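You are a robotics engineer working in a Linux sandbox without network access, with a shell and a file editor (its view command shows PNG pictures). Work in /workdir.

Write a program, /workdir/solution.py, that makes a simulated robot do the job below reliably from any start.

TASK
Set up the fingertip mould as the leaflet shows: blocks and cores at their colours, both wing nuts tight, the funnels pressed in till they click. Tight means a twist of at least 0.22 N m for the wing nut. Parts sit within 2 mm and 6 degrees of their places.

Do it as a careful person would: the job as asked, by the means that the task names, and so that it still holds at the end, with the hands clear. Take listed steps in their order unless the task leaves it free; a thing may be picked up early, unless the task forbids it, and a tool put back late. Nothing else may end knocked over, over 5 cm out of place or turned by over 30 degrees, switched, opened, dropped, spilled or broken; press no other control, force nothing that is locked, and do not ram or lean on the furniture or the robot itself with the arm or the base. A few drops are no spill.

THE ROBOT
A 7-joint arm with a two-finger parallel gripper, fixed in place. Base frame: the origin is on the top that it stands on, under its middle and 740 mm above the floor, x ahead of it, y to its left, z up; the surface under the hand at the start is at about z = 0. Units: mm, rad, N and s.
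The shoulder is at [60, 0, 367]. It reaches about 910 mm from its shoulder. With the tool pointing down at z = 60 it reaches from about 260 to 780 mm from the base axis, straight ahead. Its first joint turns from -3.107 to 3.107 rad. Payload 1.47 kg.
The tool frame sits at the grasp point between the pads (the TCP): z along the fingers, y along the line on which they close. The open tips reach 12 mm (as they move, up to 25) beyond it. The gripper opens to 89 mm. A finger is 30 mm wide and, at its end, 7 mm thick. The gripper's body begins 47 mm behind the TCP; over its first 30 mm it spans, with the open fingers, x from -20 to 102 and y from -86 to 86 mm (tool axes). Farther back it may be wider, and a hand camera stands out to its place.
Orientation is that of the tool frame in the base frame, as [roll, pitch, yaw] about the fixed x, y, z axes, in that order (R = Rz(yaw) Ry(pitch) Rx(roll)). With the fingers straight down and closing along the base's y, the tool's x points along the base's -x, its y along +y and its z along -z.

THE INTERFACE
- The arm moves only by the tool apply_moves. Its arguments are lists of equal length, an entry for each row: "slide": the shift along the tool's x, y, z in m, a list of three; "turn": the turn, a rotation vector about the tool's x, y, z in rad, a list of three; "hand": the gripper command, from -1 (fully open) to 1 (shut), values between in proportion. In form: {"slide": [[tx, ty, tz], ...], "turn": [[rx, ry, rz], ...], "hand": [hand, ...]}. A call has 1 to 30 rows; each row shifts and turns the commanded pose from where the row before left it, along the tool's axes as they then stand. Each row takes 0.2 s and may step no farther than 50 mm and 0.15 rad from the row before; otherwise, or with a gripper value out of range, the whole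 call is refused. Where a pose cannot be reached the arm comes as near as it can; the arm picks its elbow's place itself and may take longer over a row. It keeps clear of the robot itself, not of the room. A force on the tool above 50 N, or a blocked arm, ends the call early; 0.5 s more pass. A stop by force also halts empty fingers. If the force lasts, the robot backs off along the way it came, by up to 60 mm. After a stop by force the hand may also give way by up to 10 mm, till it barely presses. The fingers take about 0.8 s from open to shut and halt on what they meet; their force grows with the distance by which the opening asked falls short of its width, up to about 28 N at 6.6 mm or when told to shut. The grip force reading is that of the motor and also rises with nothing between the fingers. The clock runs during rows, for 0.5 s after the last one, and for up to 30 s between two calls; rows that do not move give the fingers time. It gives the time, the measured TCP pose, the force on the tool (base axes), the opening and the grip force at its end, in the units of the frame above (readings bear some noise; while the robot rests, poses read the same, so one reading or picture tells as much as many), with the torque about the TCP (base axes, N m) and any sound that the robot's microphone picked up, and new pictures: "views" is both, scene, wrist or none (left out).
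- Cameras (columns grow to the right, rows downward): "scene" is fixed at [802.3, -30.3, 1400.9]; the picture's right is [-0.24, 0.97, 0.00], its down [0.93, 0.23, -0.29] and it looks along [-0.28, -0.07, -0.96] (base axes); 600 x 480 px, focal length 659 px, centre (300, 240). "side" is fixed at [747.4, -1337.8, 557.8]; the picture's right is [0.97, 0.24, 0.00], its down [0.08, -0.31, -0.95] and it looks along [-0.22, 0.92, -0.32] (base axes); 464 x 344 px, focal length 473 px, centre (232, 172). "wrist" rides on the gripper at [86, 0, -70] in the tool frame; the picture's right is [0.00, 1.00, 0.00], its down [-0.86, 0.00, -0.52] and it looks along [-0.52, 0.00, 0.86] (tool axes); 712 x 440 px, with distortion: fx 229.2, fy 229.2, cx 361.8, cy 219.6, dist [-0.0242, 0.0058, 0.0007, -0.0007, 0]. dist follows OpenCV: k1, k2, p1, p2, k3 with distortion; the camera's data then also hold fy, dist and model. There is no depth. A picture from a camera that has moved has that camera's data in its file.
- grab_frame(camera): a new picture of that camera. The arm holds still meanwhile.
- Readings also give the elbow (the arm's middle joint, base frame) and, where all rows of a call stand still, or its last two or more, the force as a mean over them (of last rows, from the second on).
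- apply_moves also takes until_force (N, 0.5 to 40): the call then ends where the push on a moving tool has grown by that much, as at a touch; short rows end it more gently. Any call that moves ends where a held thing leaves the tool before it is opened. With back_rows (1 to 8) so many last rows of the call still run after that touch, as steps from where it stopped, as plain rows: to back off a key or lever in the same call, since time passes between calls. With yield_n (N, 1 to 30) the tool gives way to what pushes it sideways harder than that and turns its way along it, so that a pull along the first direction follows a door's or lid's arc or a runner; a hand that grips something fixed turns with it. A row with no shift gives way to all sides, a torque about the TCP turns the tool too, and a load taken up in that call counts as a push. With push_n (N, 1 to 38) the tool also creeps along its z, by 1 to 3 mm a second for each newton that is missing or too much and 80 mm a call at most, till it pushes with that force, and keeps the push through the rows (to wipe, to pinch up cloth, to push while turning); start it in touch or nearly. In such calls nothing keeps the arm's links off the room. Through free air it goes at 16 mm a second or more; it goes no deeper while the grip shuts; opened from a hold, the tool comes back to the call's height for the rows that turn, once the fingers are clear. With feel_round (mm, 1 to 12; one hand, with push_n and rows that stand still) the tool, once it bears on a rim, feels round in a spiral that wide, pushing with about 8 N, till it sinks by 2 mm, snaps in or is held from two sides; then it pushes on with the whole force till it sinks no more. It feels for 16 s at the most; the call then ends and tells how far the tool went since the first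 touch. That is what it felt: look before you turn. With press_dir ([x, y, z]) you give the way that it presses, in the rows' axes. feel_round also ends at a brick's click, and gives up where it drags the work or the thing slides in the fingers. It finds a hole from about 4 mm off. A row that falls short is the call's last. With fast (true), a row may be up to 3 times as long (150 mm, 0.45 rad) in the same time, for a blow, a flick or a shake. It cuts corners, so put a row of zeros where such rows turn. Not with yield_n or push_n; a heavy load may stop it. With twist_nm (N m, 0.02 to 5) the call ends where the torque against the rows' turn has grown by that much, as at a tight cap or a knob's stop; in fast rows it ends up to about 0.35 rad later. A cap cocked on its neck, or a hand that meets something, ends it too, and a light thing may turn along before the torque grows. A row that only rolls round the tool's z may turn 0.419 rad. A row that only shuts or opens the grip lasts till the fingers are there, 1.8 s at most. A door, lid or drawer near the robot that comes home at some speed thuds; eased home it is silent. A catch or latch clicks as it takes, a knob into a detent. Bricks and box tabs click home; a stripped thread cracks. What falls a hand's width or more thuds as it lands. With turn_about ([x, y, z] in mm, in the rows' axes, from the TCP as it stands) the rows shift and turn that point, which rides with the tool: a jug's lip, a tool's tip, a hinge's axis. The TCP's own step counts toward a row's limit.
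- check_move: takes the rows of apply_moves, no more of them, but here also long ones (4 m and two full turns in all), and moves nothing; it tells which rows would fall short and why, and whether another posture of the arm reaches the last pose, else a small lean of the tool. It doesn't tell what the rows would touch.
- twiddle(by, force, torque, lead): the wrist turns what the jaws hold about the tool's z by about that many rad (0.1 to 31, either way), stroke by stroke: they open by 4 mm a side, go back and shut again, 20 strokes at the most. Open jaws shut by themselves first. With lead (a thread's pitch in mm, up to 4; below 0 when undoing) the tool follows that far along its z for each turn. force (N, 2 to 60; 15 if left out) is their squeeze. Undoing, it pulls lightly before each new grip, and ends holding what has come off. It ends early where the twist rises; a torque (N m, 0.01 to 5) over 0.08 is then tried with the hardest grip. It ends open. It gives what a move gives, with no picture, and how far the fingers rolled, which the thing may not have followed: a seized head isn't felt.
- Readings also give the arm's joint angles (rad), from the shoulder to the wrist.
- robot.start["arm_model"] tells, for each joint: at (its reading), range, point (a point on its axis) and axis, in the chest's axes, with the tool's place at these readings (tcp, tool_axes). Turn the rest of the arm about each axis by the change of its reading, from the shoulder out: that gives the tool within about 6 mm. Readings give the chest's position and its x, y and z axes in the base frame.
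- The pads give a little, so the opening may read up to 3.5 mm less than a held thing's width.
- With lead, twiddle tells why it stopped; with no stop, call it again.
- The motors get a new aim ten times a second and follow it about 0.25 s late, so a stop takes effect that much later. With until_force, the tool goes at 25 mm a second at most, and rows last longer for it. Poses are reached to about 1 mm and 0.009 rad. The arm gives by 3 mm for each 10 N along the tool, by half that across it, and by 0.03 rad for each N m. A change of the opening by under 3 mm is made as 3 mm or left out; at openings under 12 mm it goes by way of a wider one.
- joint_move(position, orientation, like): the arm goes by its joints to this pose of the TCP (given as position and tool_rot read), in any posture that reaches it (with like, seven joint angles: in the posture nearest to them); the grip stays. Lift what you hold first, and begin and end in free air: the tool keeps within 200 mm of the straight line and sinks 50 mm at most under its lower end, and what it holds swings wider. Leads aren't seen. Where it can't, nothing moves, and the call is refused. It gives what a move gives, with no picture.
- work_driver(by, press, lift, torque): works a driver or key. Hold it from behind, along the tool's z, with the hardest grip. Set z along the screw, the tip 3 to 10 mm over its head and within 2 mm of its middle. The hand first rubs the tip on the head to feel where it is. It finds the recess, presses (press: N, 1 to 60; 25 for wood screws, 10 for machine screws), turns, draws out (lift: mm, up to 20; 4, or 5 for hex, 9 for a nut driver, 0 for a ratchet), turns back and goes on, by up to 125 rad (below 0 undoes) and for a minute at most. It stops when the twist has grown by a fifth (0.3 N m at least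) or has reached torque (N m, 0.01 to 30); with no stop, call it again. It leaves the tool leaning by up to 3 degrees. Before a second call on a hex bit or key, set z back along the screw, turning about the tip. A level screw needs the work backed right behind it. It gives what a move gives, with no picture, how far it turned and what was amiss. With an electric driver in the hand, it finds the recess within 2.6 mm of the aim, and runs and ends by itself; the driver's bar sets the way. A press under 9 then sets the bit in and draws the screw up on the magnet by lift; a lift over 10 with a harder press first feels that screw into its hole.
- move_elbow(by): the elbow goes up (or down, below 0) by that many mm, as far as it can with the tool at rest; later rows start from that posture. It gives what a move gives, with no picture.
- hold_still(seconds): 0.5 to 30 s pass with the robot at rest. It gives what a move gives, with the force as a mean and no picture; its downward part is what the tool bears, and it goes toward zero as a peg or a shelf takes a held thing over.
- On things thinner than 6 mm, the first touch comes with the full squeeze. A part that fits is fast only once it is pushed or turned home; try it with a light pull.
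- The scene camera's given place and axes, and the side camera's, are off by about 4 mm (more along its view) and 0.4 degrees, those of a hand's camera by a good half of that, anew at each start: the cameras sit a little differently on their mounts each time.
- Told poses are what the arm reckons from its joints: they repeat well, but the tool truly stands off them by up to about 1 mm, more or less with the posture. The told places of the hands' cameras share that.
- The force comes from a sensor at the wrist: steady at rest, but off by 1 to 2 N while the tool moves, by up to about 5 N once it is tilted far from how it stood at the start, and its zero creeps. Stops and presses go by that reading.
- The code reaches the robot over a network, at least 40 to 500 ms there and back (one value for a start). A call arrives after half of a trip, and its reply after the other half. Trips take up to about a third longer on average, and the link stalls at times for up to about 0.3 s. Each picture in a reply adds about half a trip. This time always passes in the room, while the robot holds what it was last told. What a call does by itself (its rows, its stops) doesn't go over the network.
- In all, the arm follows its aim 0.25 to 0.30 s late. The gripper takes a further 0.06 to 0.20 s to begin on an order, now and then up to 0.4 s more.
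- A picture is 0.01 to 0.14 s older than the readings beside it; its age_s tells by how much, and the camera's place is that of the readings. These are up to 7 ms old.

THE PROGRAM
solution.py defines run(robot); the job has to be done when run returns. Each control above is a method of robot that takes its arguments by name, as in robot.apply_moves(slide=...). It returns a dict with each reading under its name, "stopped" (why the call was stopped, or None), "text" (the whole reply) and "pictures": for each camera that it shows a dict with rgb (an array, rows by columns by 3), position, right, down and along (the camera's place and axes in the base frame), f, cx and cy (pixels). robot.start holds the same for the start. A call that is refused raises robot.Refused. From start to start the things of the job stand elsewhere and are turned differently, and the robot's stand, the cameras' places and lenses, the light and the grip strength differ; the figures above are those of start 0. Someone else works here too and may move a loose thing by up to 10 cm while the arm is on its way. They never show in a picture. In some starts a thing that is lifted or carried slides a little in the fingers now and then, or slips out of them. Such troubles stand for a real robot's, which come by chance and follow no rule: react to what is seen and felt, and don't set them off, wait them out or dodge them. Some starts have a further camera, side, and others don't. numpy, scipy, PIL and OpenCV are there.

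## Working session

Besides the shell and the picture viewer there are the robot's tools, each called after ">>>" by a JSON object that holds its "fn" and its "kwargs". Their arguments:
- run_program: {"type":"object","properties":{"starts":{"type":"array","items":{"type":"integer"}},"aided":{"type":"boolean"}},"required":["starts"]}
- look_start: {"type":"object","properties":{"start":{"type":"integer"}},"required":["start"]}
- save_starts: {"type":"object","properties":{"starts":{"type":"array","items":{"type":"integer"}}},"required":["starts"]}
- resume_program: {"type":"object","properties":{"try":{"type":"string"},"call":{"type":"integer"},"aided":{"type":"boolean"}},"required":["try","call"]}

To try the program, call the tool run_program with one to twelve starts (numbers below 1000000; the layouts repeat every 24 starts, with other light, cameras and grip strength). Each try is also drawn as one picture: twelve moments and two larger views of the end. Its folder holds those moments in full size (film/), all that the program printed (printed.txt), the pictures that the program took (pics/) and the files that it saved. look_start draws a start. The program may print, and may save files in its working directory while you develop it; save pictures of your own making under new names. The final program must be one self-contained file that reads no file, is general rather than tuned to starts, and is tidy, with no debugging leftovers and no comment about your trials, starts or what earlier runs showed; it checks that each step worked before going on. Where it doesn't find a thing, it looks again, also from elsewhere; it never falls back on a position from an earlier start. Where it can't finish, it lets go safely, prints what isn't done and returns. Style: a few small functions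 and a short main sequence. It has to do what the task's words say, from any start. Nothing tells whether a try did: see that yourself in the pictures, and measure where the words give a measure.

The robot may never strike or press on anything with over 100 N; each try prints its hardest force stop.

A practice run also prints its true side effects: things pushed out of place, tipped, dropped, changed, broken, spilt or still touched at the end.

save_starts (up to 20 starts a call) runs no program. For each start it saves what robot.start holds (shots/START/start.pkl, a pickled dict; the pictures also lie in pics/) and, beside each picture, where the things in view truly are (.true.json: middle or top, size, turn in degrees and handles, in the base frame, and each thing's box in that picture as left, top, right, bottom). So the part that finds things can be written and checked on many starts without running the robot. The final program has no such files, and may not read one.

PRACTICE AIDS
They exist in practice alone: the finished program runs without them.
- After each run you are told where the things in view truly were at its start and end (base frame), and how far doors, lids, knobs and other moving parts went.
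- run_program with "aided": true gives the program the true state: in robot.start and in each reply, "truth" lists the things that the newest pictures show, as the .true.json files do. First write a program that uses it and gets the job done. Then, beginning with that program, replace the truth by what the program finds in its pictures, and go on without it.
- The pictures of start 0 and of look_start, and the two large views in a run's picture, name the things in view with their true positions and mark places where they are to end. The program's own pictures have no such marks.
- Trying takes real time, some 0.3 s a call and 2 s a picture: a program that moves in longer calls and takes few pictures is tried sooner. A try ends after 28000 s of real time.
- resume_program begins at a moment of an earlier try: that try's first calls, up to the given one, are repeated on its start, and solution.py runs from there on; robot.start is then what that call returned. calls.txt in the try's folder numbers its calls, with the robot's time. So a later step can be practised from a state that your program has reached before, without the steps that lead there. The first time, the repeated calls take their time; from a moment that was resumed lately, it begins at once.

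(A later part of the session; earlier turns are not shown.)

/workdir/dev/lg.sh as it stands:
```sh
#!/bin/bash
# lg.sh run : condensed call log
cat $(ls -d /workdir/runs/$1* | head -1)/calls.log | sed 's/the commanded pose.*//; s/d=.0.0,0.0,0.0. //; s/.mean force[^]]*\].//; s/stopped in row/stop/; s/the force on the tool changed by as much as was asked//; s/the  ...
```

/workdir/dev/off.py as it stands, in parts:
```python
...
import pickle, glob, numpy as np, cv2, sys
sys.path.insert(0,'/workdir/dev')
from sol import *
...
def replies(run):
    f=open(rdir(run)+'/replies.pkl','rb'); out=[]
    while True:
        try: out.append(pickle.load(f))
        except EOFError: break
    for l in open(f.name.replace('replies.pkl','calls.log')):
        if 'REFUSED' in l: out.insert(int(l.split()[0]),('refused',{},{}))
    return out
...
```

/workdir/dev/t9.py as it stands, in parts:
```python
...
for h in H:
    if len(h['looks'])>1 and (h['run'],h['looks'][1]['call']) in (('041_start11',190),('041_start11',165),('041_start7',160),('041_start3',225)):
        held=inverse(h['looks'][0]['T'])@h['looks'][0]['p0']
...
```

```bash
cd /workdir/runs; for r in 035 036 037; do echo $r; head -c 1500 ${r}_start20/printed.txt; done; cd ../dev; ./lg.sh 033_start20 | sed -n '/^172 /,/^177 /p' | cut -c1-220; ./lg.sh 041_start11 | grep "^19[34] " | cut -c1-200; python3 - <<'E'
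import sys; sys.path.insert(0,'/workdir/dev')
from off import *
R=replies('041_start11'); print([R[i][2]['clock'] for i in (192,193,194,195)])
print(R[197][2].get('truth') and [(t['name'],t['centre'],t['yaw'],t['tilt']) for t in R[197][2]['truth'] if 'core' in t['name']])
E
```

```text
035
Traceback (most recent call last):
  File "solution.py", line 1673, in run
    arm=Arm(robot); arm.hand=1.0; base=shift(303.1,79.6,80.0); base[:3,:3]=arm.pose[:3,:3]
  File "solution.py", line 821, in __init__
    self.mount = inverse(self.pose) @ camera_pose(robot.start["pictures"]["wrist"])
                                                  ~~~~~~~~~~~~~~~~~~~~~~~^^^^^^^^^
KeyError: 'wrist'
036
14 [([303.0, 141.0, 43.0], 0), ([304.0, 81.0, 44.0], 0), ([310.0, 80.0, 48.0], 0)]
16 4 [-0.2  1.2] [1.8 0.4 1. ] [-0.8 -3.9  2.2] None
17 22 [0.4 0.4] [1.6 1.1 0.9] [ 0.5 -0.7  0.5] None
18 22 [-0.3 -1. ] [1.8 0.9 0.2] [0.6 0.2 0.6] None
19 0.3 [0.1 0.1] [ 1.7  0.8 -0.1] [ 0.5 -0.4  0.5] None
20 22 [-0.7 -0.4] [1.9 0.8 0.6] [1.  0.1 0.7] None
20 4 [-0.7 -0.4] [1.7 0.8 0. ] [ 0.5 -0.4  0.7] None
21 4 [-0.  -0.6] [ 1.7  1.2 -0.1] [ 0.5 -0.4  0.5] None
21 0.3 [-0.  -0.6] [1.8 0.7 0.1] [ 0.6 -0.4  0.5] None
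22 22 [-0.1  0.1] [1.7 0.8 0.4] [ 0.4 -0.3  0.3] None
22 4 [-0.1  0.1] [1.8 1.  0.2] [ 0.2 -0.4  0.5] None
22 0.3 [-0.1  0.1] [1.7 1.  0.6] [ 0.5 -0.5  0.4] None
23 22 [ 0.  -0.3] [1.8 1.3 0.7] [ 0.4 -0.6  0.4] None
23 4 [ 0.  -0.3] [1.9 1.2 0.3] [ 0.5 -0.5  0.4] None
23 0.3 [ 0.  -0.3] [1.8 0.6 0.4] [ 0.  -0.4  0.5] None
037
12 4 [-1.6 -1.1] [3.3 1.7 5.2] [ 0.7 -1.8  2.4] stopped in row 4: the force on the tool passe
12 0.3 [-1.6 -1.1] [2.9 1.  0.5] [4.6 2.3 2.8] None
18 4 [-0.3 -1. ] [2.1 0.9 1.7] [ 0.3 -0.8  0.7] stopped in row 3: the force on the tool passe
29 [([302.0, 140.0, 43.0], 0), ([302.0, 80.0, 44.0], 1), ([309.0, 80.0, 48.0], 0)]
51 0.3 [-0.1  0.4] [-2.4  0.7  0.3] [1.4 1.8 1.6] stopped in row 3: the force on the tool chang
52 22 [0.7 0.2] [-2.5  0.1 -0.7] [ 2.4  3.  -1.4] None
52 4 [0.7 0.2] [-2.9  0.2  0.5] [1.  3.1 1.8] None
54 0.3 [ 1.1 -0.1] [-3.1  0.3  0.2] [-2.7  5.1  5.3] None
55 0.3 [-0.4  0.1] [-1.3  0.2  0.7] [0.5 0.2 3. ] stopped in row 3: the force on the tool chang
56 22 [-0.1  0.5] [-0.6 -0.4 -7.1] [-0.8  0.3  4.7] stopped in row 4: the force on the tool chang
59 [([302.0, 80.0, 46.0], 2), ([309.0, 80.0, 48.0], 0)]
89 [([302.0, 81.0, 45.0], 0), ([309.0, 80.0, 48.0], 0)]
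119 [([302.0, 79.0, 45.0], 0), ([310.0, 80.0, 48.0], 0)]
149 [([304.0, 80.0, 45.0], 0), ([311.0, 80.0, 48.0], 0)]
179 [([303.0, 80.0, 45.0], 0), ([310.0, 79.0, 48.0], 0)]
172 n=1 d=[0.5,0.3,7.7] h=1.0 -> [303.2,79.8,118.3] [0.3,-0.4,0.5] [0.06,0.02,0.01] 30.0 
173 until_force=10.0 n=1 d=[0.7,0,5] h=1.0 -> [303.5,79.8,112.6] [0.3,-0.3,0.4] [0.05,0.03,-0.01] 30.0 
174 until_force=6.0 n=6 d=[1,0,7.9] h=1.0 -> [303.3,79.6,104.6] [0.4,-0.4,0.5] [0.05,0.04,0.01] 30.0 
175 until_force=12.0 n=4 d=[2.7,0,20.8] h=1.0 -> [303.1,79.1,84] [0.4,-0.1,0.5] [0.05,0.05,0] 30.0 
176 until_force=8.0 n=3 d=[0.5,0,4] h=1.0 -> [300.7,79.8,81.1] [-1.3,2,-0.1] [0.14,0.07,-0.01] 30.0 ["stop 3: ; 
177 n=1 h=0.1 -> [303,79.6,80.9] [0.2,-0.2,0.6] [0.02,0.02,0.01] 40.0 []
193 until_force=6.0 n=9 d=[-0.6,0,12] h=1.0 -> [439.7,12.7,100] [0.2,-0.5,0.9] [0.06,0.07,0.01] 29.5 ["stop 6: ; 
194 push_n=9 feel_round=3 press_dir=[-0.05,0,1] n=3 h=1.0 -> [438.4,13.6,77.9] [1.1,-0.7,1] [0.04,0.03,0.01] 29.5 [, 'the tool went since the first touch: [-1.7, 0.9, -22.1]', 'heard: thud, 
[378.6, 380.5, 387.7, 388.9]
[('finger core', [328.0, 269.0, -733.0], 56.0, 80), ('finger core', [483.0, 55.0, 43.0], -135.0, 0), ('finger core', [440.0, 12.0, 43.0], 45.0, 0), ('core plate', [487.0, 50.0, 48.0], -135.0, 0)]
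```

```bash
cd /workdir/dev; wc -l src/*; cat build.sh
```

```text
  143 src/1_geometry.py
  151 src/2_shapes.py
  313 src/3_vision.py
  210 src/4_kinematics.py
  104 src/5_arm.py
  191 src/6_bench.py
  215 src/7_planning.py
  168 src/8_skills.py
  202 src/9_job.py
 1697 total
#!/bin/bash
# build.sh [experiment.py]: sources (+ experiment, which may redefine run) -> solution.py
cd /workdir/dev
python3 - "$@" <<'P'
import glob,sys
parts=[open(f).read().strip('\n') for f in sorted(glob.glob('src/*.py'))+sys.argv[1:]]
open('../solution.py','w').write('\n\n\n'.join(parts)+'\n')
open('sol.py','w').write('\n\n\n'.join(open(f).read().strip('\n') for f in sorted(glob.glob('src/*.py')))+'\n')
P
python3 -m py_compile ../solution.py && wc -l ../solution.py
```

```bash
cd /workdir/dev; cat src/8_skills.py
```

```text
# ------------------------------------------------------------------------------------ skills

def distance(part, pose, other):
    """How far the part's corners lie apart in two poses, at most."""
    return norm(carry(pose, part.shape.corners) - carry(other, part.shape.corners)).max()


class Hand:
    """Picking parts up and putting them down.

    held is the pose of the part in the tool's frame, and sighted the pose that suits its picture there best;
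    a slide in the fingers is told by how the latter changes. origin is where the part was taken from.
    """

    def __init__(self, arm, bench):
        self.arm, self.bench = arm, bench
        self.part = self.held = self.sighted = self.origin = self.plan = None
        self.engaged, self.opening = False, FULL_WIDTH

    def space(self):
        return self.bench.space(self.part, load=self.part and self.part.at(self.held))

    def reach(self, path):
        """Bring the tool to the last pose of a path, in a posture that suits all of it."""
        space = self.space()
        _, joints = space.posture(path, self.arm.joints)
        if joints is None or not self.arm.travel(joints, space):
            raise Trouble("there is no free way for the arm")

    def come_to(self, tools, opening):
        """Bring the fingers, that far open, before the handiest of these poses; return that pose."""
        space = self.space()
        tool = min(tools, key=lambda tool: space.posture(pick_path(tool), self.arm.joints)[0])
        self.arm.open_to(opening)
        self.reach(pick_path(tool))
        self.engaged, self.opening = True, opening
        return tool

    def choose(self, part, goals, *gone, limit=9.0):
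        """The plan that takes the part to a goal or, if that costs over the limit, to where it can be taken better."""
        space = self.bench.space(part, *gone)
        plan = plan_transfer(part, goals, space)
        for stages in part.kind.stages:
            if plan is None or plan.cost > limit:
                staged = plan_transfer(part, staging_goals(part, stages, space, self.bench.mould), space)
                if staged:
                    return staged if plan is None or staged.cost < plan.cost else plan
        return plan

    def take(self, part, goals, limit):
        """Get the part into the fingers for one of the goals, or else one step nearer to that; tell if it is held."""
        self.plan = self.choose(part, goals, limit=limit)
        if self.plan is None:
            self.make_room(part)
        elif self.approach(part):
            self.pick(part)
            if self.plan.goal in goals:
                return True
            self.set_down()
        return False

    def make_room(self, part):
        """Put aside a neighbour that is in the way of the fingers, or else draw the part into the open."""
        for other in self.bench.neighbours(part, 45):
            if other.shape.radius < 100 and self.choose(part, [], other) and self.choose(other, []):
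                self.bench.inspect(other)
                self.plan = self.choose(other, [])
                if self.plan and self.approach(other):
                    self.pick(other)
                    self.set_down()
                return
        self.drag(part)

    def drag(self, part):
        """Draw a part over the table with the shut fingertips lightly on its top."""
        arm, path = self.arm, plan_drag(part, self.bench.space(part))
        if path is None:
            raise Trouble("there is no way to take it")
        arm.open_to(0)
        self.reach(path)
        self.lower(path[2], 10, -3, 3.0)
        arm.move(shift(z=arm.pose[2, 3] - 1.2 - arm.aim[2, 3]) @ arm.aim)
        arm.move(shift(*(path[1] - path[2])[:2, 3]) @ arm.aim, step=3, until_force=15)
        arm.move(shift(z=12) @ arm.aim)
        arm.move(arm.aim @ shift(z=-APPROACH))

    def approach(self, part):
        """Bring the open fingers before the part; tell whether a look from there shows it still in its place."""
        part.tried += (part.pose @ self.plan.grasp,)
        self.come_to(part.tried[-1:], self.plan.opening)
        before = part.pose
        seen = self.bench.confirm(part, [self.arm.look()], (3, 3, 0.4, 0.01, 0.01, 0.05))
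        lay_flat(part, self.bench.things(part))
        self.engaged = seen and distance(part, before, part.pose) < 3
        return self.engaged

    def pick(self, part):
        arm, tool = self.arm, part.pose @ self.plan.grasp
        arm.move(tool @ shift(z=-40))
        if arm.move(tool, step=8, until_force=6) and norm(offset(arm.pose, tool)[:3]) > 2.5:
            raise Trouble("the fingers met something beside it")
        arm.open_to(0)
        if not -4.5 < arm.width - self.plan.width < 3:
            raise Trouble("the fingers missed it")
        self.part, self.origin, self.held, arm.load_width = part, part.pose, inverse(self.plan.grasp), arm.width
        self.sighted = self.held
        self.check_hold((0.7, 0.2, 0.7, 0.005, 0.02, 0.005))
        overhangs = Space(arm.kinematics, self.bench.frame + self.bench.easel, part.at(self.held))
        for pose in way_out(overhangs, arm.aim, arm.width):
            if arm.move(pose, step=10, until_force=20):
                raise Trouble("it is caught")

    def check_hold(self, leeway=(0.15, 0.15, 0.15, 0.001, 0.001, 0.001)):
        """Look whether the part has moved in the fingers by more than the leeway, and return that view."""
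        arm, view = self.arm, self.arm.look()
        frame = arm.pose @ shift(z=fingertip(arm.width) - 8)
        colour, others = None if self.part.colour == "cream" else self.part.colour, self.bench.things(self.part)
        still, slid = (Thing("load", self.part.shape, arm.pose @ self.sighted, colour) for _ in range(2))
        if (fit(still, [view], leeway, others, (3, 2, 1.5), frame) + 0.12
                < fit(slid, [view], [2, 0.2, 4, 0.01, 0.1, 0.01], others, (14, 6, 4, 3, 2, 1.5), frame)):
            self.held, still = inverse(arm.pose) @ slid.pose @ inverse(self.sighted) @ self.held, slid
        self.sighted = inverse(arm.pose) @ still.pose
        return view

    def hover(self, support=None):
        """Bring the part above its goal and line it up by sight; return the tool's pose for the goal."""
        goal = self.plan.goal
        self.reach(place_path(goal.pose @ inverse(self.held), goal.depth))
        view, pose = self.check_hold(), goal.pose
        if support:
            seen = support.at(support.pose)
            if fit(seen, [view], [1, 1, 0.4, 0.001, 0.001, 0.002], self.bench.things(support), (4, 3, 2, 1.5)) > 0.4:
                pose = seen.pose @ inverse(support.pose) @ pose
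        return pose @ inverse(self.held)

    def lower(self, tool, start, end=-2.5, force=6.0):
        """Go gently down between two heights above a pose, till something is felt; tell the height reached."""
        self.arm.move(shift(z=start) @ tool, step=6, until_force=force + 4)
        if not self.arm.reply["stopped"]:
            self.arm.move(shift(z=end) @ tool, step=1.5, until_force=force)
        return self.arm.pose[2, 3] - tool[2, 3]

    def set_down(self):
        """Put the part down at the plan's goal, on the open table."""
        self.lower(self.hover(), 6, force=4.0)
        self.let_go()

    def let_go(self):
        self.withdraw(self.plan.release)

    def withdraw(self, width):
        """Open the fingers that far and draw them back."""
        arm = self.arm
        if self.part:
            self.part.pose, self.part = arm.pose @ self.held, None
        arm.open_to(width)
        self.engaged = False
        arm.move(arm.aim @ shift(z=-APPROACH), step=15)

    def recover(self):
        """After a trouble: put back what is still held, and get the empty hand clear."""
        arm = self.arm
        if arm.load_width:
            self.plan.goal = Goal(self.origin, 30)
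            arm.move(shift(z=45) @ arm.aim, step=10, until_force=20)
            self.set_down()
        elif self.engaged:
            self.withdraw(self.opening)
```

```bash
cd /workdir/dev; cat src/9_job.py
```

```text
# --------------------------------------------------------------------------------------- job

BAR_TOP, NUT_START, NUT_GRIP, NUT_OPENING, PITCH = 74.0, 81.3, 103.0, 51.0, 1.25
SNUG, TIGHT = 0.15, 0.36
FUNNEL_TOP, PRESS = 102.0, 42.0


class Job:
    """The steps of the leaflet."""

    def __init__(self, robot):
        self.arm = Arm(robot)
        self.bench = Bench(self.arm)
        self.hand = Hand(self.arm, self.bench)

    def look_round(self):
        """Find the mould, its colours, the leaflet and all parts."""
        bench = self.bench
        views = bench.survey(bench.find_mould())
        bench.read_labels(views)
        bench.find_leaflet(views)
        bench.take_stock(views, bench.parts)
        bench.search(*bench.parts)

    def station(self, part):
        """Where along the mould the part's colour is marked."""
        return STATIONS[[label.colour for label in self.bench.labels].index(part.colour)]

    def persist(self, step, part, *details):
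        """Repeat a step with a part till it tells that it is done."""
        for self.attempt in range(12):
            try:
                self.hand.recover()
                if step(part, *details):
                    return
            except Trouble as trouble:
                print(f"{part.name}: {trouble}")
        raise Trouble(f"gave up on the {part.name}")

    def thread(self, support):
        """Bring the held part through the mouth of its seat and down to its goal."""
        arm, hand, depth = self.arm, self.hand, self.hand.plan.goal.depth
        for _ in range(3):
            tool = hand.hover(support)
            arm.move(shift(z=depth + 8) @ tool)
            if hand.lower(tool, depth + 3, max(0, depth - 9)) > depth - 3.5:
                arm.stay(3, push_n=9, feel_round=3, press_dir=(-Z @ arm.aim[:3, :3]).tolist())
                arm.aim = arm.pose
            height = arm.pose[2, 3] - tool[2, 3]
            if height < depth - 3.5:
                if height > 1.5:
                    hand.lower(shift(z=tool[2, 3] - arm.aim[2, 3]) @ arm.aim, min(4, height), 0, 8.0)
                return
            arm.move(shift(z=12) @ arm.aim)
        raise Trouble("it did not go in")

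    def sits(self, part, seat, views):
        """Tell whether the views show the part in its seat."""
        seen = part.at(seat.nearest(part))
        if fit(seen, views, (1, 1, 0.8, 0.01, 0.01, 0.05), self.bench.things(part)) < 0.55 or not seat.holds(seen):
            return False
        part.pose = seat.nearest(seen)
        return True

    def review(self, seats):
        """Look which parts are still in their seats, in doubt from several sides."""
        views = [self.arm.look()]
        for part, seat in seats.items():
            if part.placed and not self.sits(part, seat, views):
                part.placed = self.sits(part, seat, self.bench.look_at(part))

    def put(self, part, seats):
        """Work towards having a part in its seat; tell whether it is seen to sit there."""
        seat = seats[part]
        self.bench.inspect(part)
        if seat.holds(part):
            part.pose, part.placed = seat.nearest(part), True
        elif self.hand.take(part, seat.goals(part), 9 + 2 * self.attempt):
            self.thread(seat.support)
            self.hand.let_go()
            part.placed = True
            self.review(seats)
        return part.placed

    def seat_all(self, seats):
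        """Put parts in their seats in this order, and again those that get disturbed."""
        for _ in range(3 * len(seats)):
            loose = [part for part in seats if not part.placed]
            if not loose:
                return
            self.persist(self.put, loose[0], seats)
        raise Trouble("the parts do not stay in their seats")

    def astride(self, nut):
        """The two poses of the tool in which the fingers stand beside the wings of a nut on its stud."""
        place = shift(*nut.pose[:2, 3], self.bench.mould.pose[2, 3] + NUT_GRIP)
        return around(place @ turn(Z * heading(nut.pose[:3, 0])) @ turn(Y * PI), 2)

    def clearance(self, nut):
        """How high a nut stands above the bar."""
        return nut.pose[2, 3] - self.bench.mould.pose[2, 3] - BAR_TOP

    def stroke(self, nut, angle, step, torque):
        """Take a new grip on the nut and turn it by up to that angle; tell how far it went and if it met the torque."""
        arm = self.arm
        arm.open_to(NUT_OPENING)
        arm.move(min(self.astride(nut), key=lambda tool: norm(offset(arm.aim, tool))))
        if arm.joints[6] > 1.2 and arm.roll(-PI, 0.4, 0.2):
            raise Trouble("the fingers caught on its wings")
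        arm.open_to(0)
        if not 13 < arm.width < 24:
            raise Trouble("the fingers missed it")
        start = heading(arm.pose[:3, 0])
        stopped = arm.roll(min(angle, 2.0 - arm.joints[6], 30 * step - 0.01, 4), step, torque)
        turned = (start - heading(arm.pose[:3, 0]) + 1) % (2 * PI) - 1
        nut.pose = nut.pose @ turn(-Z * turned) @ shift(z=-turned * PITCH / (2 * PI))
        if stopped and "torque" not in stopped:
            raise Trouble(f"the hand was stopped ({stopped})")
        return turned, bool(stopped)

    def screw(self, nut, torque):
        """Run a nut down to the bar and, with a torque, on till it bears that; tell whether it is seen down there."""
        arm, bench, hand = self.arm, self.bench, self.hand
        hand.come_to(self.astride(nut), NUT_OPENING)
        bench.confirm(nut, [arm.look()], (0.02, 0.02, 0.02, 0.001, 0.001, 0.2))
        if arm.move(min(self.astride(nut), key=lambda tool: norm(offset(arm.aim, tool))), step=10, until_force=8):
            raise Trouble("the fingers met something beside it")
        firm = False
        while self.clearance(nut) > 0.2 and not firm:
            _, firm = self.stroke(nut, (self.clearance(nut) - 0.17) * 2 * PI / PITCH, 0.3, 0.3)
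        for _ in range(8 if torque else 0):
            turned, firm = self.stroke(nut, PI, 0.06, torque)
            firm = firm and turned < 0.15
            if firm:
                break
        hand.withdraw(NUT_OPENING)
        seen = nut.at(nut.pose)
        if fit(seen, [arm.look()], (0.2, 0.2, 4, 0.002, 0.002, 0.03), bench.things(nut)) > 0.45 and self.clearance(seen) > 1.6:
            nut.pose = shift(z=self.clearance(seen) - self.clearance(nut) - 0.5) @ nut.pose
            return False
        return firm or not torque

    def press(self, funnel, snaps):
        """Press on a funnel with the shut fingers till it clicks; snaps is the count of clicks before it was put in."""
        arm = self.arm
        if arm.snaps == snaps:
            top = shift(*funnel.pose[:2, 3], self.bench.mould.pose[2, 3] + FUNNEL_TOP + fingertip(0))
            tool = self.hand.come_to(around(top @ turn(Z * (heading(self.bench.mould.pose[:3, 0]) + self.attempt)) @ turn(Y * PI), 4), 0)
            self.hand.lower(tool, 10, -3, 3.0)
            while arm.snaps == snaps and norm(arm.force) < PRESS and arm.pose[2, 3] > tool[2, 3] - 4 and arm.aim[2, 3] > tool[2, 3] - 20:
                arm.move(shift(z=-1.5 if norm(arm.force) < 30 else -0.8) @ arm.aim)
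            self.hand.withdraw(0)
        return arm.snaps > snaps

    def set_blocks(self):
        self.seat_all({block: Seat(self.bench.mould, shift(self.station(block), 0, 8), 16) for block in self.bench.blocks})

    def hang_cores(self):
        """The cores hang in the core plate, which goes on the studs first."""
        bench = self.bench
        cores = {core: Seat(bench.plate, shift(self.station(core), STUD_Y, -22), 30) for core in bench.cores}
        self.seat_all({bench.plate: Seat(bench.mould, shift(z=44), 44), **cores})

    def lay_bar(self):
        self.seat_all({self.bench.bar: Seat(self.bench.mould, shift(0, STUD_Y, 64), 24)})

    def fit_nuts(self):
        """The bar rocks on the cores, so both nuts go down to it before either is tightened."""
        first, second = self.bench.nuts
        self.seat_all({nut: Seat(self.bench.mould, shift(x, STUD_Y, NUT_START), STUD_TOP - NUT_START, True)
                       for nut, x in zip(self.bench.nuts, STUDS)})
        for nut, torque in ((first, 0), (second, SNUG), (first, TIGHT), (second, TIGHT)):
            self.persist(self.screw, nut, torque)

    def fit_funnels(self):
        for funnel, x in zip(self.bench.funnels, STATIONS):
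            snaps = self.arm.snaps
            self.seat_all({funnel: Seat(self.bench.plate, shift(x, FUNNEL_Y, 1.8), 6.2, True)})
            self.persist(self.press, funnel, snaps)

    def stand_clear(self):
        """Put down what is still held, and take the hand up and away from the mould."""
        for _ in range(3):
            try:
                self.hand.recover()
                self.arm.move(shift(z=max(0, 230 - self.arm.pose[2, 3])) @ self.arm.aim, until_force=10)
                return
            except Trouble as trouble:
                print(trouble)


def run(robot):
    job = Job(robot)
    steps = [job.look_round, job.set_blocks, job.hang_cores, job.lay_bar, job.fit_nuts, job.fit_funnels]
    try:
        while steps:
            steps[0]()
            steps.pop(0)
        print("The mould is set up.")
    except Trouble as trouble:
        print(f"Stopped: {trouble}. Not done:", ", ".join(step.__name__.replace("_", " ") for step in steps))
    job.stand_clear()
```

```bash
cd /workdir/dev; cat src/3_vision.py
```

```text
# ------------------------------------------------------------------------------------ vision

FINE_REACH = 4


def camera_pose(picture):
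    pose = shift(*picture["position"])
    pose[:3, :3] = Rotation.from_matrix(np.column_stack([picture["right"], picture["down"], picture["along"]])).as_matrix()
    return pose


class View:
    """One picture with its camera, which sits on a carrier in the pose given by mount."""

    def __init__(self, picture, carrier, mount, hand=()):
        self.rgb, self.carrier, self.mount = np.asarray(picture["rgb"], np.float32), carrier, mount
        self.focal = np.array([picture["f"], picture.get("fy", picture["f"])])
        self.centre = np.array([picture["cx"], picture["cy"]]) - 0.5
        self.distortion = np.asarray(picture.get("dist", np.zeros(5)), float)
        self.size = np.array(self.rgb.shape[1::-1])
        self.hand = list(hand)
        self.masks = self.classify(np.log(cv2.GaussianBlur(self.rgb, (0, 0), 0.6) + 4))

    def classify(self, log):
        """A mask for each colour, judged against the table's colour, the commonest warm one in reach."""
        spots = np.array([[x, y, 0] for x in range(150, 800, 12) for y in range(-650, 500, 12)], float)
        spots = sample(log, self.project(spots[self.sees(spots)])[None])[0] if self.sees(spots).any() else log[::9, ::9]
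        spots = spots.reshape(-1, 3)
        warmth = spots[:, 0] - spots[:, 2]
        spots, warmth = spots[spots[:, 1] > 4.2], warmth[spots[:, 1] > 4.2]
        levels = np.arange(-0.1, 0.7, 0.01)
        usual = levels[np.argmax((abs(warmth - levels[:, None]) < 0.04).sum(1) * (levels + 0.15) ** 2)]
        red, green, blue = np.moveaxis(log - np.median(spots[np.argsort(abs(warmth - usual))[:len(spots) // 8 + 1]], 0), 2, 0)
        light, cool = (red + green + blue) / 3, blue - red
        masks = {"red": (red - green > 0.5) & (green - blue < 0.3), "yellow": green - blue > 0.25,
                 "blue": (cool > 0.75) & (blue > -1.9), "black": (light < -0.75) & (abs(cool - 0.3) < 0.45),
                 "cream": (cool > 0.085) & (cool < 0.195 + 0.11 * light) & (light > -0.6),
                 "grey": (cool > 0.13) & (cool < 0.55) & (light > -0.8),
                 "table": (abs(red - green) < 0.1) & (abs(cool) < 0.13)}
        return {colour: mask.astype(np.float32) for colour, mask in masks.items()}

    @property
    def pose(self):
        return self.carrier @ self.mount

    @property
    def eye(self):
        return self.pose[:3, 3]

    def project(self, points):
        local = carry(inverse(self.pose), points)
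        x, y = np.moveaxis(np.clip(local[..., :2] / np.maximum(local[..., 2:], 1), -2.5, 2.5), -1, 0)
        k1, k2, p1, p2, k3 = self.distortion
        r2 = x * x + y * y
        scale = 1 + r2 * (k1 + r2 * (k2 + r2 * k3))
        return np.stack([x * scale + 2 * p1 * x * y + p2 * (r2 + 2 * x * x),
                         y * scale + 2 * p2 * x * y + p1 * (r2 + 2 * y * y)], -1) * self.focal + self.centre

    def ray(self, pixel):
        point = ((np.asarray(pixel, float) - self.centre) / self.focal).reshape(1, 1, 2)
        return self.pose[:3, :3] @ np.append(cv2.undistortPoints(point, np.eye(3), self.distortion), 1)

    def ground(self, pixel, height):
        """Where the pixel's ray meets a level plane."""
        ray = self.ray(pixel)
        return self.eye + ray * (height - self.eye[2]) / min(ray[2], -1e-6)

    def sees(self, points, things=()):
        """Which of the points are in the picture and hidden neither by the hand nor by the things."""
        pixels = self.project(points)
        seen = ((pixels > 4) & (pixels < self.size - 5)).all(1) & (carry(inverse(self.pose), points)[:, 2] > 20)
        for thing in [*self.hand, *things]:
            seen[seen] = ~thing.hides(points[seen], self.eye)
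        return seen


def sample(image, pixels):
    pixels = np.asarray(pixels, np.float32)
    return cv2.remap(image, pixels[..., 0], pixels[..., 1], cv2.INTER_CUBIC, borderMode=cv2.BORDER_REPLICATE)


def outline(view, thing, others=()):
    """Points on the thing's edges in view: places, pixels, outward pixel normals, and which are contour."""
    shape, eye = thing.shape, carry(inverse(thing.pose), view.eye)
    facing = np.einsum("ekj,ej->ek", shape.normals, eye - shape.edges[:, 0]) > 0
    bend = (shape.normals[:, 0] * shape.normals[:, 1]).sum(1)
    contour = facing[:, 0] != facing[:, 1]
    use = contour | (facing.all(1) & ((bend > 0.99995) | (bend < 0.3)))
    ends = carry(thing.pose, shape.edges[use])
    pixels = view.project(ends)
    counts = np.clip(np.round(norm(pixels[:, 0] - pixels[:, 1]) / 2.5), 1, 60).astype(int)
    edge = np.repeat(np.arange(len(ends)), counts)
    along = (np.arange(len(edge)) - (np.cumsum(counts) - counts)[edge] + 0.5) / counts[edge]
    direction = ends[edge, 1] - ends[edge, 0]
    points = ends[edge, 0] + along[:, None] * direction
    seen = view.sees(points, [thing, *others])
    points, direction, edge = points[seen], direction[seen], edge[seen]
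    pixels = view.project(points)
    normals = unit(view.project(points + 1e-3 * direction) - pixels) @ np.array([[0, 1], [-1, 0]])
    outward = view.project(points + 0.1 * shape.normals[use][edge].sum(1) @ thing.pose[:3, :3].T) - pixels
    normals *= np.where((normals * outward).sum(1) < 0, -1, 1)[:, None]
    return points, pixels, normals, contour[use][edge]


def find_edges(view, pixels, normals, reach, colour, contour):
    """How far along each normal the picture has an edge, and how clear that edge is (0 to 1)."""
    steps = np.arange(-np.ceil(reach) - 1, np.ceil(reach) + 1.1, 0.5)
    lines = pixels[:, None] + steps[:, None] * normals[:, None]
    sideways = (normals @ np.array([[0, 1], [-1, 0]]))[:, None]
    profile = sum(sample(view.rgb, lines + k * sideways) for k in (-1, 0, 1)) / 3
    change = profile[:, 2:] - profile[:, :-2]
    slope = norm(2 * change - change.mean(2, keepdims=True))
    before, here, after, steps = slope[:, :-2], slope[:, 1:-1], slope[:, 2:], steps[2:-2]
    likeness = np.ones(here.shape)
    if colour:
        inside, outside = (sample(view.masks[colour], lines[:, 2:-2] + k * normals[:, None]).clip(0, 1) for k in (-1.5, 2.5))
        likeness = 0.15 + 0.85 * np.where(contour[:, None], inside * (1 - 0.5 * outside), np.maximum(inside, outside))
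    merit = ((here >= before) & (here > after)) * np.sqrt(here) * likeness * np.exp(-(steps / reach) ** 2)
    best = np.arange(len(pixels)), merit.argmax(1)
    fine = 0.25 * (before - after)[best] / np.minimum((before - 2 * here + after)[best], -1e-6)
    return steps[best[1]] + np.clip(fine, -0.5, 0.5), np.clip((here[best] - 4) / 12, 0, 1) * likeness[best] * (merit[best] > 0)


def find_drift(view, pixels, normals, reach):
    """The common shift of the pixels, up to reach, that brings most of them onto edges of the picture."""
    steps = np.arange(-reach, reach + 0.5)
    drifts = np.array(list(product(steps, steps)))
    spots, normals = pixels[::1 + len(pixels) // 150, None] + drifts, normals[::1 + len(pixels) // 150, None]
    change = norm(sample(view.rgb, spots + normals) - sample(view.rgb, spots - normals))
    return drifts[(np.tanh(change / 50).mean(0) * (1 - 0.1 * (norm(drifts) / reach) ** 2)).argmax()]


def edge_equations(view, thing, others, reach, frame):
    """Pixel misfits of the edges, their weights, and their slopes by the thing's and the camera's twist."""
    points, pixels, normals, contour = outline(view, thing, others)
    if len(points) == 0:
        return np.zeros(0), np.zeros(0), np.zeros((0, 12))
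    drift = find_drift(view, pixels, normals, reach) if reach > FINE_REACH else np.zeros(2)
    misfit, weight = find_edges(view, pixels + drift, normals, min(reach, FINE_REACH), thing.colour, contour)
    misfit += normals @ drift
    local = carry(inverse(view.pose), points)
    scaled = normals * view.focal / local[:, 2:]
    in_camera = np.column_stack([scaled, -(scaled * local[:, :2]).sum(1) / local[:, 2]])
    in_frame = in_camera @ view.pose[:3, :3].T @ frame[:3, :3]
    return misfit, weight, np.hstack([in_frame, np.cross(carry(inverse(frame), points), in_frame),
                                      -in_camera, -np.cross(local, in_camera)])


def fit(thing, views, spread, others=(), reaches=(8, 4, 3, 2, 1.5), frame=None, camera_spread=np.zeros(6)):
    """Move the thing till its edges match the pictures; tell the share of its edges that then do.

    spread holds how far its pose may be off along and about the axes of the frame (the base's axes
    through its middle, if none is given). With a camera_spread the views' common camera mount is adjusted too.
    """
    frame, scale = shift(*thing.middle) if frame is None else frame, np.concatenate([spread, camera_spread])
    start, mount, state, moved = inverse(frame) @ thing.pose, views[0].mount.copy(), np.zeros(12), frame
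    for reach in reaches:
        misfit, weight, slopes = map(np.concatenate, zip(*[edge_equations(v, thing, others, reach, moved) for v in views]))
        slopes, step = slopes * scale, np.zeros(12)
        for noise in np.linspace(reach, min(reach, FINE_REACH), 5):
            trust = weight / (1 + ((misfit - slopes @ step) / (noise / 4)) ** 2) / (0.5 * noise) ** 2
            step = np.linalg.solve(slopes.T * trust @ slopes + np.eye(12), slopes.T * trust @ misfit - state)
        state += step
        moved = frame @ nudge(np.eye(4), (scale * state)[:6])
        thing.pose = moved @ start
        if camera_spread.any():
            views[0].mount[:] = mount @ nudge(np.eye(4), (scale * state)[6:])
    return float(np.mean(weight * (abs(misfit - slopes @ step) < 0.8))) if len(misfit) > 15 else 0.0


def evidence(view, spots, colour, things):
    """For a grid of spots: 1 where the view shows the colour, -1 where it shows another, 0 where it cannot tell."""
    def at_height(height):
        return view.eye + rays * (height - view.eye[2]) / rays[:, 2:]

    value, rays = 2 * sample(view.masks[colour], view.project(spots)).clip(0, 1).ravel() - 1, spots.reshape(-1, 3) - view.eye
    value *= view.sees(at_height(0), [thing for thing in things if thing.colour == "any"])
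    for thing in things:
        if thing.colour == colour:
            behind = thing.hides(at_height(0), view.eye)
            value[behind] *= ~view.sees(at_height(thing.cloud[:, 2].max())[behind], things)
    value[value < 0] *= 0.3 + 0.7 * view.sees(at_height(max(0, spots[0, 0, 2] - 20))[value < 0], things)
    return value.reshape(spots.shape[:2])


def level_grid(centre, half_x, half_y, cell, height=12.0):
    """A level grid of spots, by default at the usual height of parts on the table."""
    xs, ys = (middle + cell * np.arange(-(half // cell), half // cell + 1) for middle, half in zip(centre, (half_x, half_y)))
    return np.stack(np.meshgrid(xs, ys, [height]), -1)[:, :, 0]


def blobs(part, views, things, spots):
    """The spots of a grid where the views agree on a patch of the part's colour, each after its merit, the best first."""
    cell = norm(spots[0, 0] - spots[0, 1])
    plans = np.array([evidence(view, spots, part.colour, things) for view in views])
    weights = np.array([norm(spots - view.eye) ** -2 for view in views]) * 400 ** 2
    plan = ((plans * weights).sum(0) / ((abs(plans) * weights).sum(0) + 0.3)).astype(np.float32)
    size = np.ptp(part.shape.corners, axis=0).prod() ** (1 / 3) / cell
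    sharp, narrow, wide = (cv2.GaussianBlur(plan, (0, 0), blur) for blur in (1, 0.25 * size, 1.2 * size))
    merit = narrow - 0.7 * wide
    peaks = (merit == cv2.dilate(merit, np.ones((7, 7)))) & (merit > 0.1) & (sharp > -0.3) & (wide < 0.1) & (norm(spots) < 960)
    return sorted(zip(merit[peaks], spots[peaks]), key=lambda blob: -blob[0])


def silhouette(thing, eye, spots):
    """A template on the grid: positive where the eye sees the thing, negative just around it."""
    def shadow(*solids):
        mask = np.zeros(spots.shape[:2], np.uint8)
        for solid in solids:
            rays = carry(thing.pose, solid) - eye
            flat = (eye + rays * (spots[0, 0, 2] - eye[2]) / rays[:, 2:] - spots[0, 0])[:, :2] / norm(spots[0, 0] - spots[0, 1])
            cv2.fillConvexPoly(mask, cv2.convexHull(np.round(flat * 16).astype(np.int32)), 255, cv2.LINE_AA, 4)
        return np.maximum(0, mask.astype(np.float32) / 128 - 1)

    inner = shadow(*thing.shape.solids)
    around = cv2.dilate(inner, np.ones((5, 5))) - inner
    if thing.shape.mouth is not None and thing.pose[:3, 2] @ (eye - thing.middle) > 0:
        inner *= 1 - shadow(thing.shape.mouth)
    return 0.65 * inner / (inner.sum() + 1) - 0.35 * around / (around.sum() + 1)


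def match(part, poses, views, things, spot, count=5):
    """Those of the poses, moved to near a spot, whose silhouettes suit the views best."""
    radius = part.shape.radius
    cell, half, slack = min(3.0, radius / 15), radius + 15, 0.3 * radius + 15 if radius < 100 else radius
    spots, window = (level_grid(spot, size, size, cell, spot[2]) for size in (half + slack, half))
    plans = cv2.merge([evidence(view, spots, part.colour, things) for view in views])
    found = []
    for pose in poses:
        there = part.at(shift(*spot[:2]) @ pose)
        merits = cv2.matchTemplate(plans, cv2.merge([silhouette(there, view.eye, window) for view in views]), cv2.TM_CCORR)
        _, merit, _, (i, j) = cv2.minMaxLoc(merits)
        found.append((merit / len(views), shift(*(spots[j, i] - window[0, 0])) @ there.pose))
    best = []
    for merit, pose in sorted(found, key=lambda guess: -guess[0]):
        if len(best) < count and all(norm(offset(pose, other)[3:]) > 19 * DEG for _, other in best):
            best.append((merit, pose))
    return [pose for merit, pose in best if merit > max(0.3, best[0][0] - 0.12)]


def views_of(spot, views, things, count=4):
    """The nearest of the views that look down on a spot with nothing large in the way."""
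    around = spot + ring(14, 0, corners=6)
    costs = [norm(spot - view.eye) / (view.sees(around, things).mean() ** 2 + 1e-9) for view in views]
    return [views[i] for i in np.argsort(costs) if costs[i] < 900 and unit(views[i].eye - spot)[2] > 0.45][:count]


def lay_flat(part, things):
    """If the part lies very nearly as at rest, or roughly so with nothing to lean on, take it to lie just so; tell if it does."""
    level_roll(part)
    cloud = part.cloud
    leeway = 3 if all(box_distances(carry(inverse(thing.pose), cloud), thing.shape.boxes).min() > 3 for thing in things) else 1
    for rest in [home for home in part.homes if norm(offset(home, part.pose)[:2]) < 4] + part.kind.rests:
        up, height = part.pose[:3, :3] @ rest[2, :3], carry(rest, part.shape.middle)[2]
        if up[2] > np.cos(leeway * (1.3 / part.shape.radius + 0.003)) and -5 < part.middle[2] - height < 2.2 * leeway:
            part.pose = shift(*part.middle[:2], height) @ turn(np.cross(up, Z)) @ shift(*-part.middle) @ part.pose
            return True
    return False


def level_roll(part):
    """Turn a lying round part about its own axis till its x is level."""
    if part.kind.turns > 2 and abs(part.pose[2, 2]) < 0.9:
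        part.pose = part.pose @ turn(Z * np.arctan2(-part.pose[2, 0], part.pose[2, 1]))


def appraise(part, pose, views, things):
    """Refine a guess of a part's pose; give its rank among guesses, its merit by edges and silhouettes, and the pose."""
    there = part.at(pose)
    merit = fit(there, views, [5, 5, 3, 0.12, 0.12, 0.12], things, (4, 3, 2, 2, 1.5, 1.5))
    if lay_flat(there, things):
        fit(there, views, [1.5, 1.5, 0, 0, 0, 0.03], things, (2, 1.5))
    half, cell = part.shape.radius + 15, min(3.0, part.shape.radius / 15)
    spots = level_grid(there.middle, half, half, cell, there.middle[2])
    merit += np.mean([(evidence(view, spots, part.colour, things) * silhouette(there, view.eye, spots)).sum() for view in views])
    merit *= all(norm(there.middle - thing.middle) > 12 for thing in things if thing.kind is part.kind)
    edges, unhidden = (sum(len(outline(view, there, others)[0]) for view in views) for others in (things, ()))
    merit *= min(1, 3 * edges / (unhidden + 1))
    return merit + 0.35 * np.log(edges + 1), merit, there.pose


def tumbled(part, views, things, spots):
    """Guesses for a part that lies on other things: in any attitude, about as high as the views agree best."""
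    peaks = [blob for height in range(0, 101, 8) for blob in blobs(part, views, things, spots + Z * height)[:1]]
    if not peaks:
        return []
    spot, random = max(peaks, key=lambda blob: blob[0])[1], np.random.default_rng(0)

    def lifted(pose, rise):
        return shift(*Z * (spot[2] + rise) - carry(pose, part.shape.middle)) @ pose

    poses = [lifted(turn(rotvec), random.normal(0, 4)) for rotvec in Rotation.random(1500, 0).as_rotvec()]
    poses += [lifted(rest, rise) for rest in part.kind.rests for rise in range(-12, 13, 4)]
    poses = [lifted(turn(random.normal(0, 0.15 * spread, 3)) @ pose, part.at(pose).middle[2] - spot[2] + random.normal(0, 4 * spread))
             for pose in match(part, poses, views, things, spot, 12) for spread in [0] + [1] * 80]
    return match(part, poses, views, things, spot, 8)


def locate(part, views, things, spots, anyhow=False):
    """The pose of a part that is where last known, in its rack or on the grid of spots (at rest, or anyhow); or None."""
    screens, found = [thing for thing in things if thing.shape.radius > 150], [(0, 0, None)]
    for guess in part.homes if part.pose is None else [part.pose]:
        near = views_of(part.at(guess).middle, views, screens)
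        found += [appraise(part, guess, near, things)] if near else []
    for _, spot in blobs(part, views, things, spots)[:4]:
        near = views_of(spot, views, screens)
        if near:
            found += [appraise(part, pose, near, things) for pose in match(part, part.kind.rests, near, things, spot)]
        if any(merit > 1.4 for _, merit, _ in found):
            break
    if anyhow and all(merit < 1.15 for _, merit, _ in found):
        found += [appraise(part, pose, views, things) for pose in tumbled(part, views, things, spots)]
    return max(found, key=lambda guess: guess[0] * (guess[1] > 0.85))[2]
```

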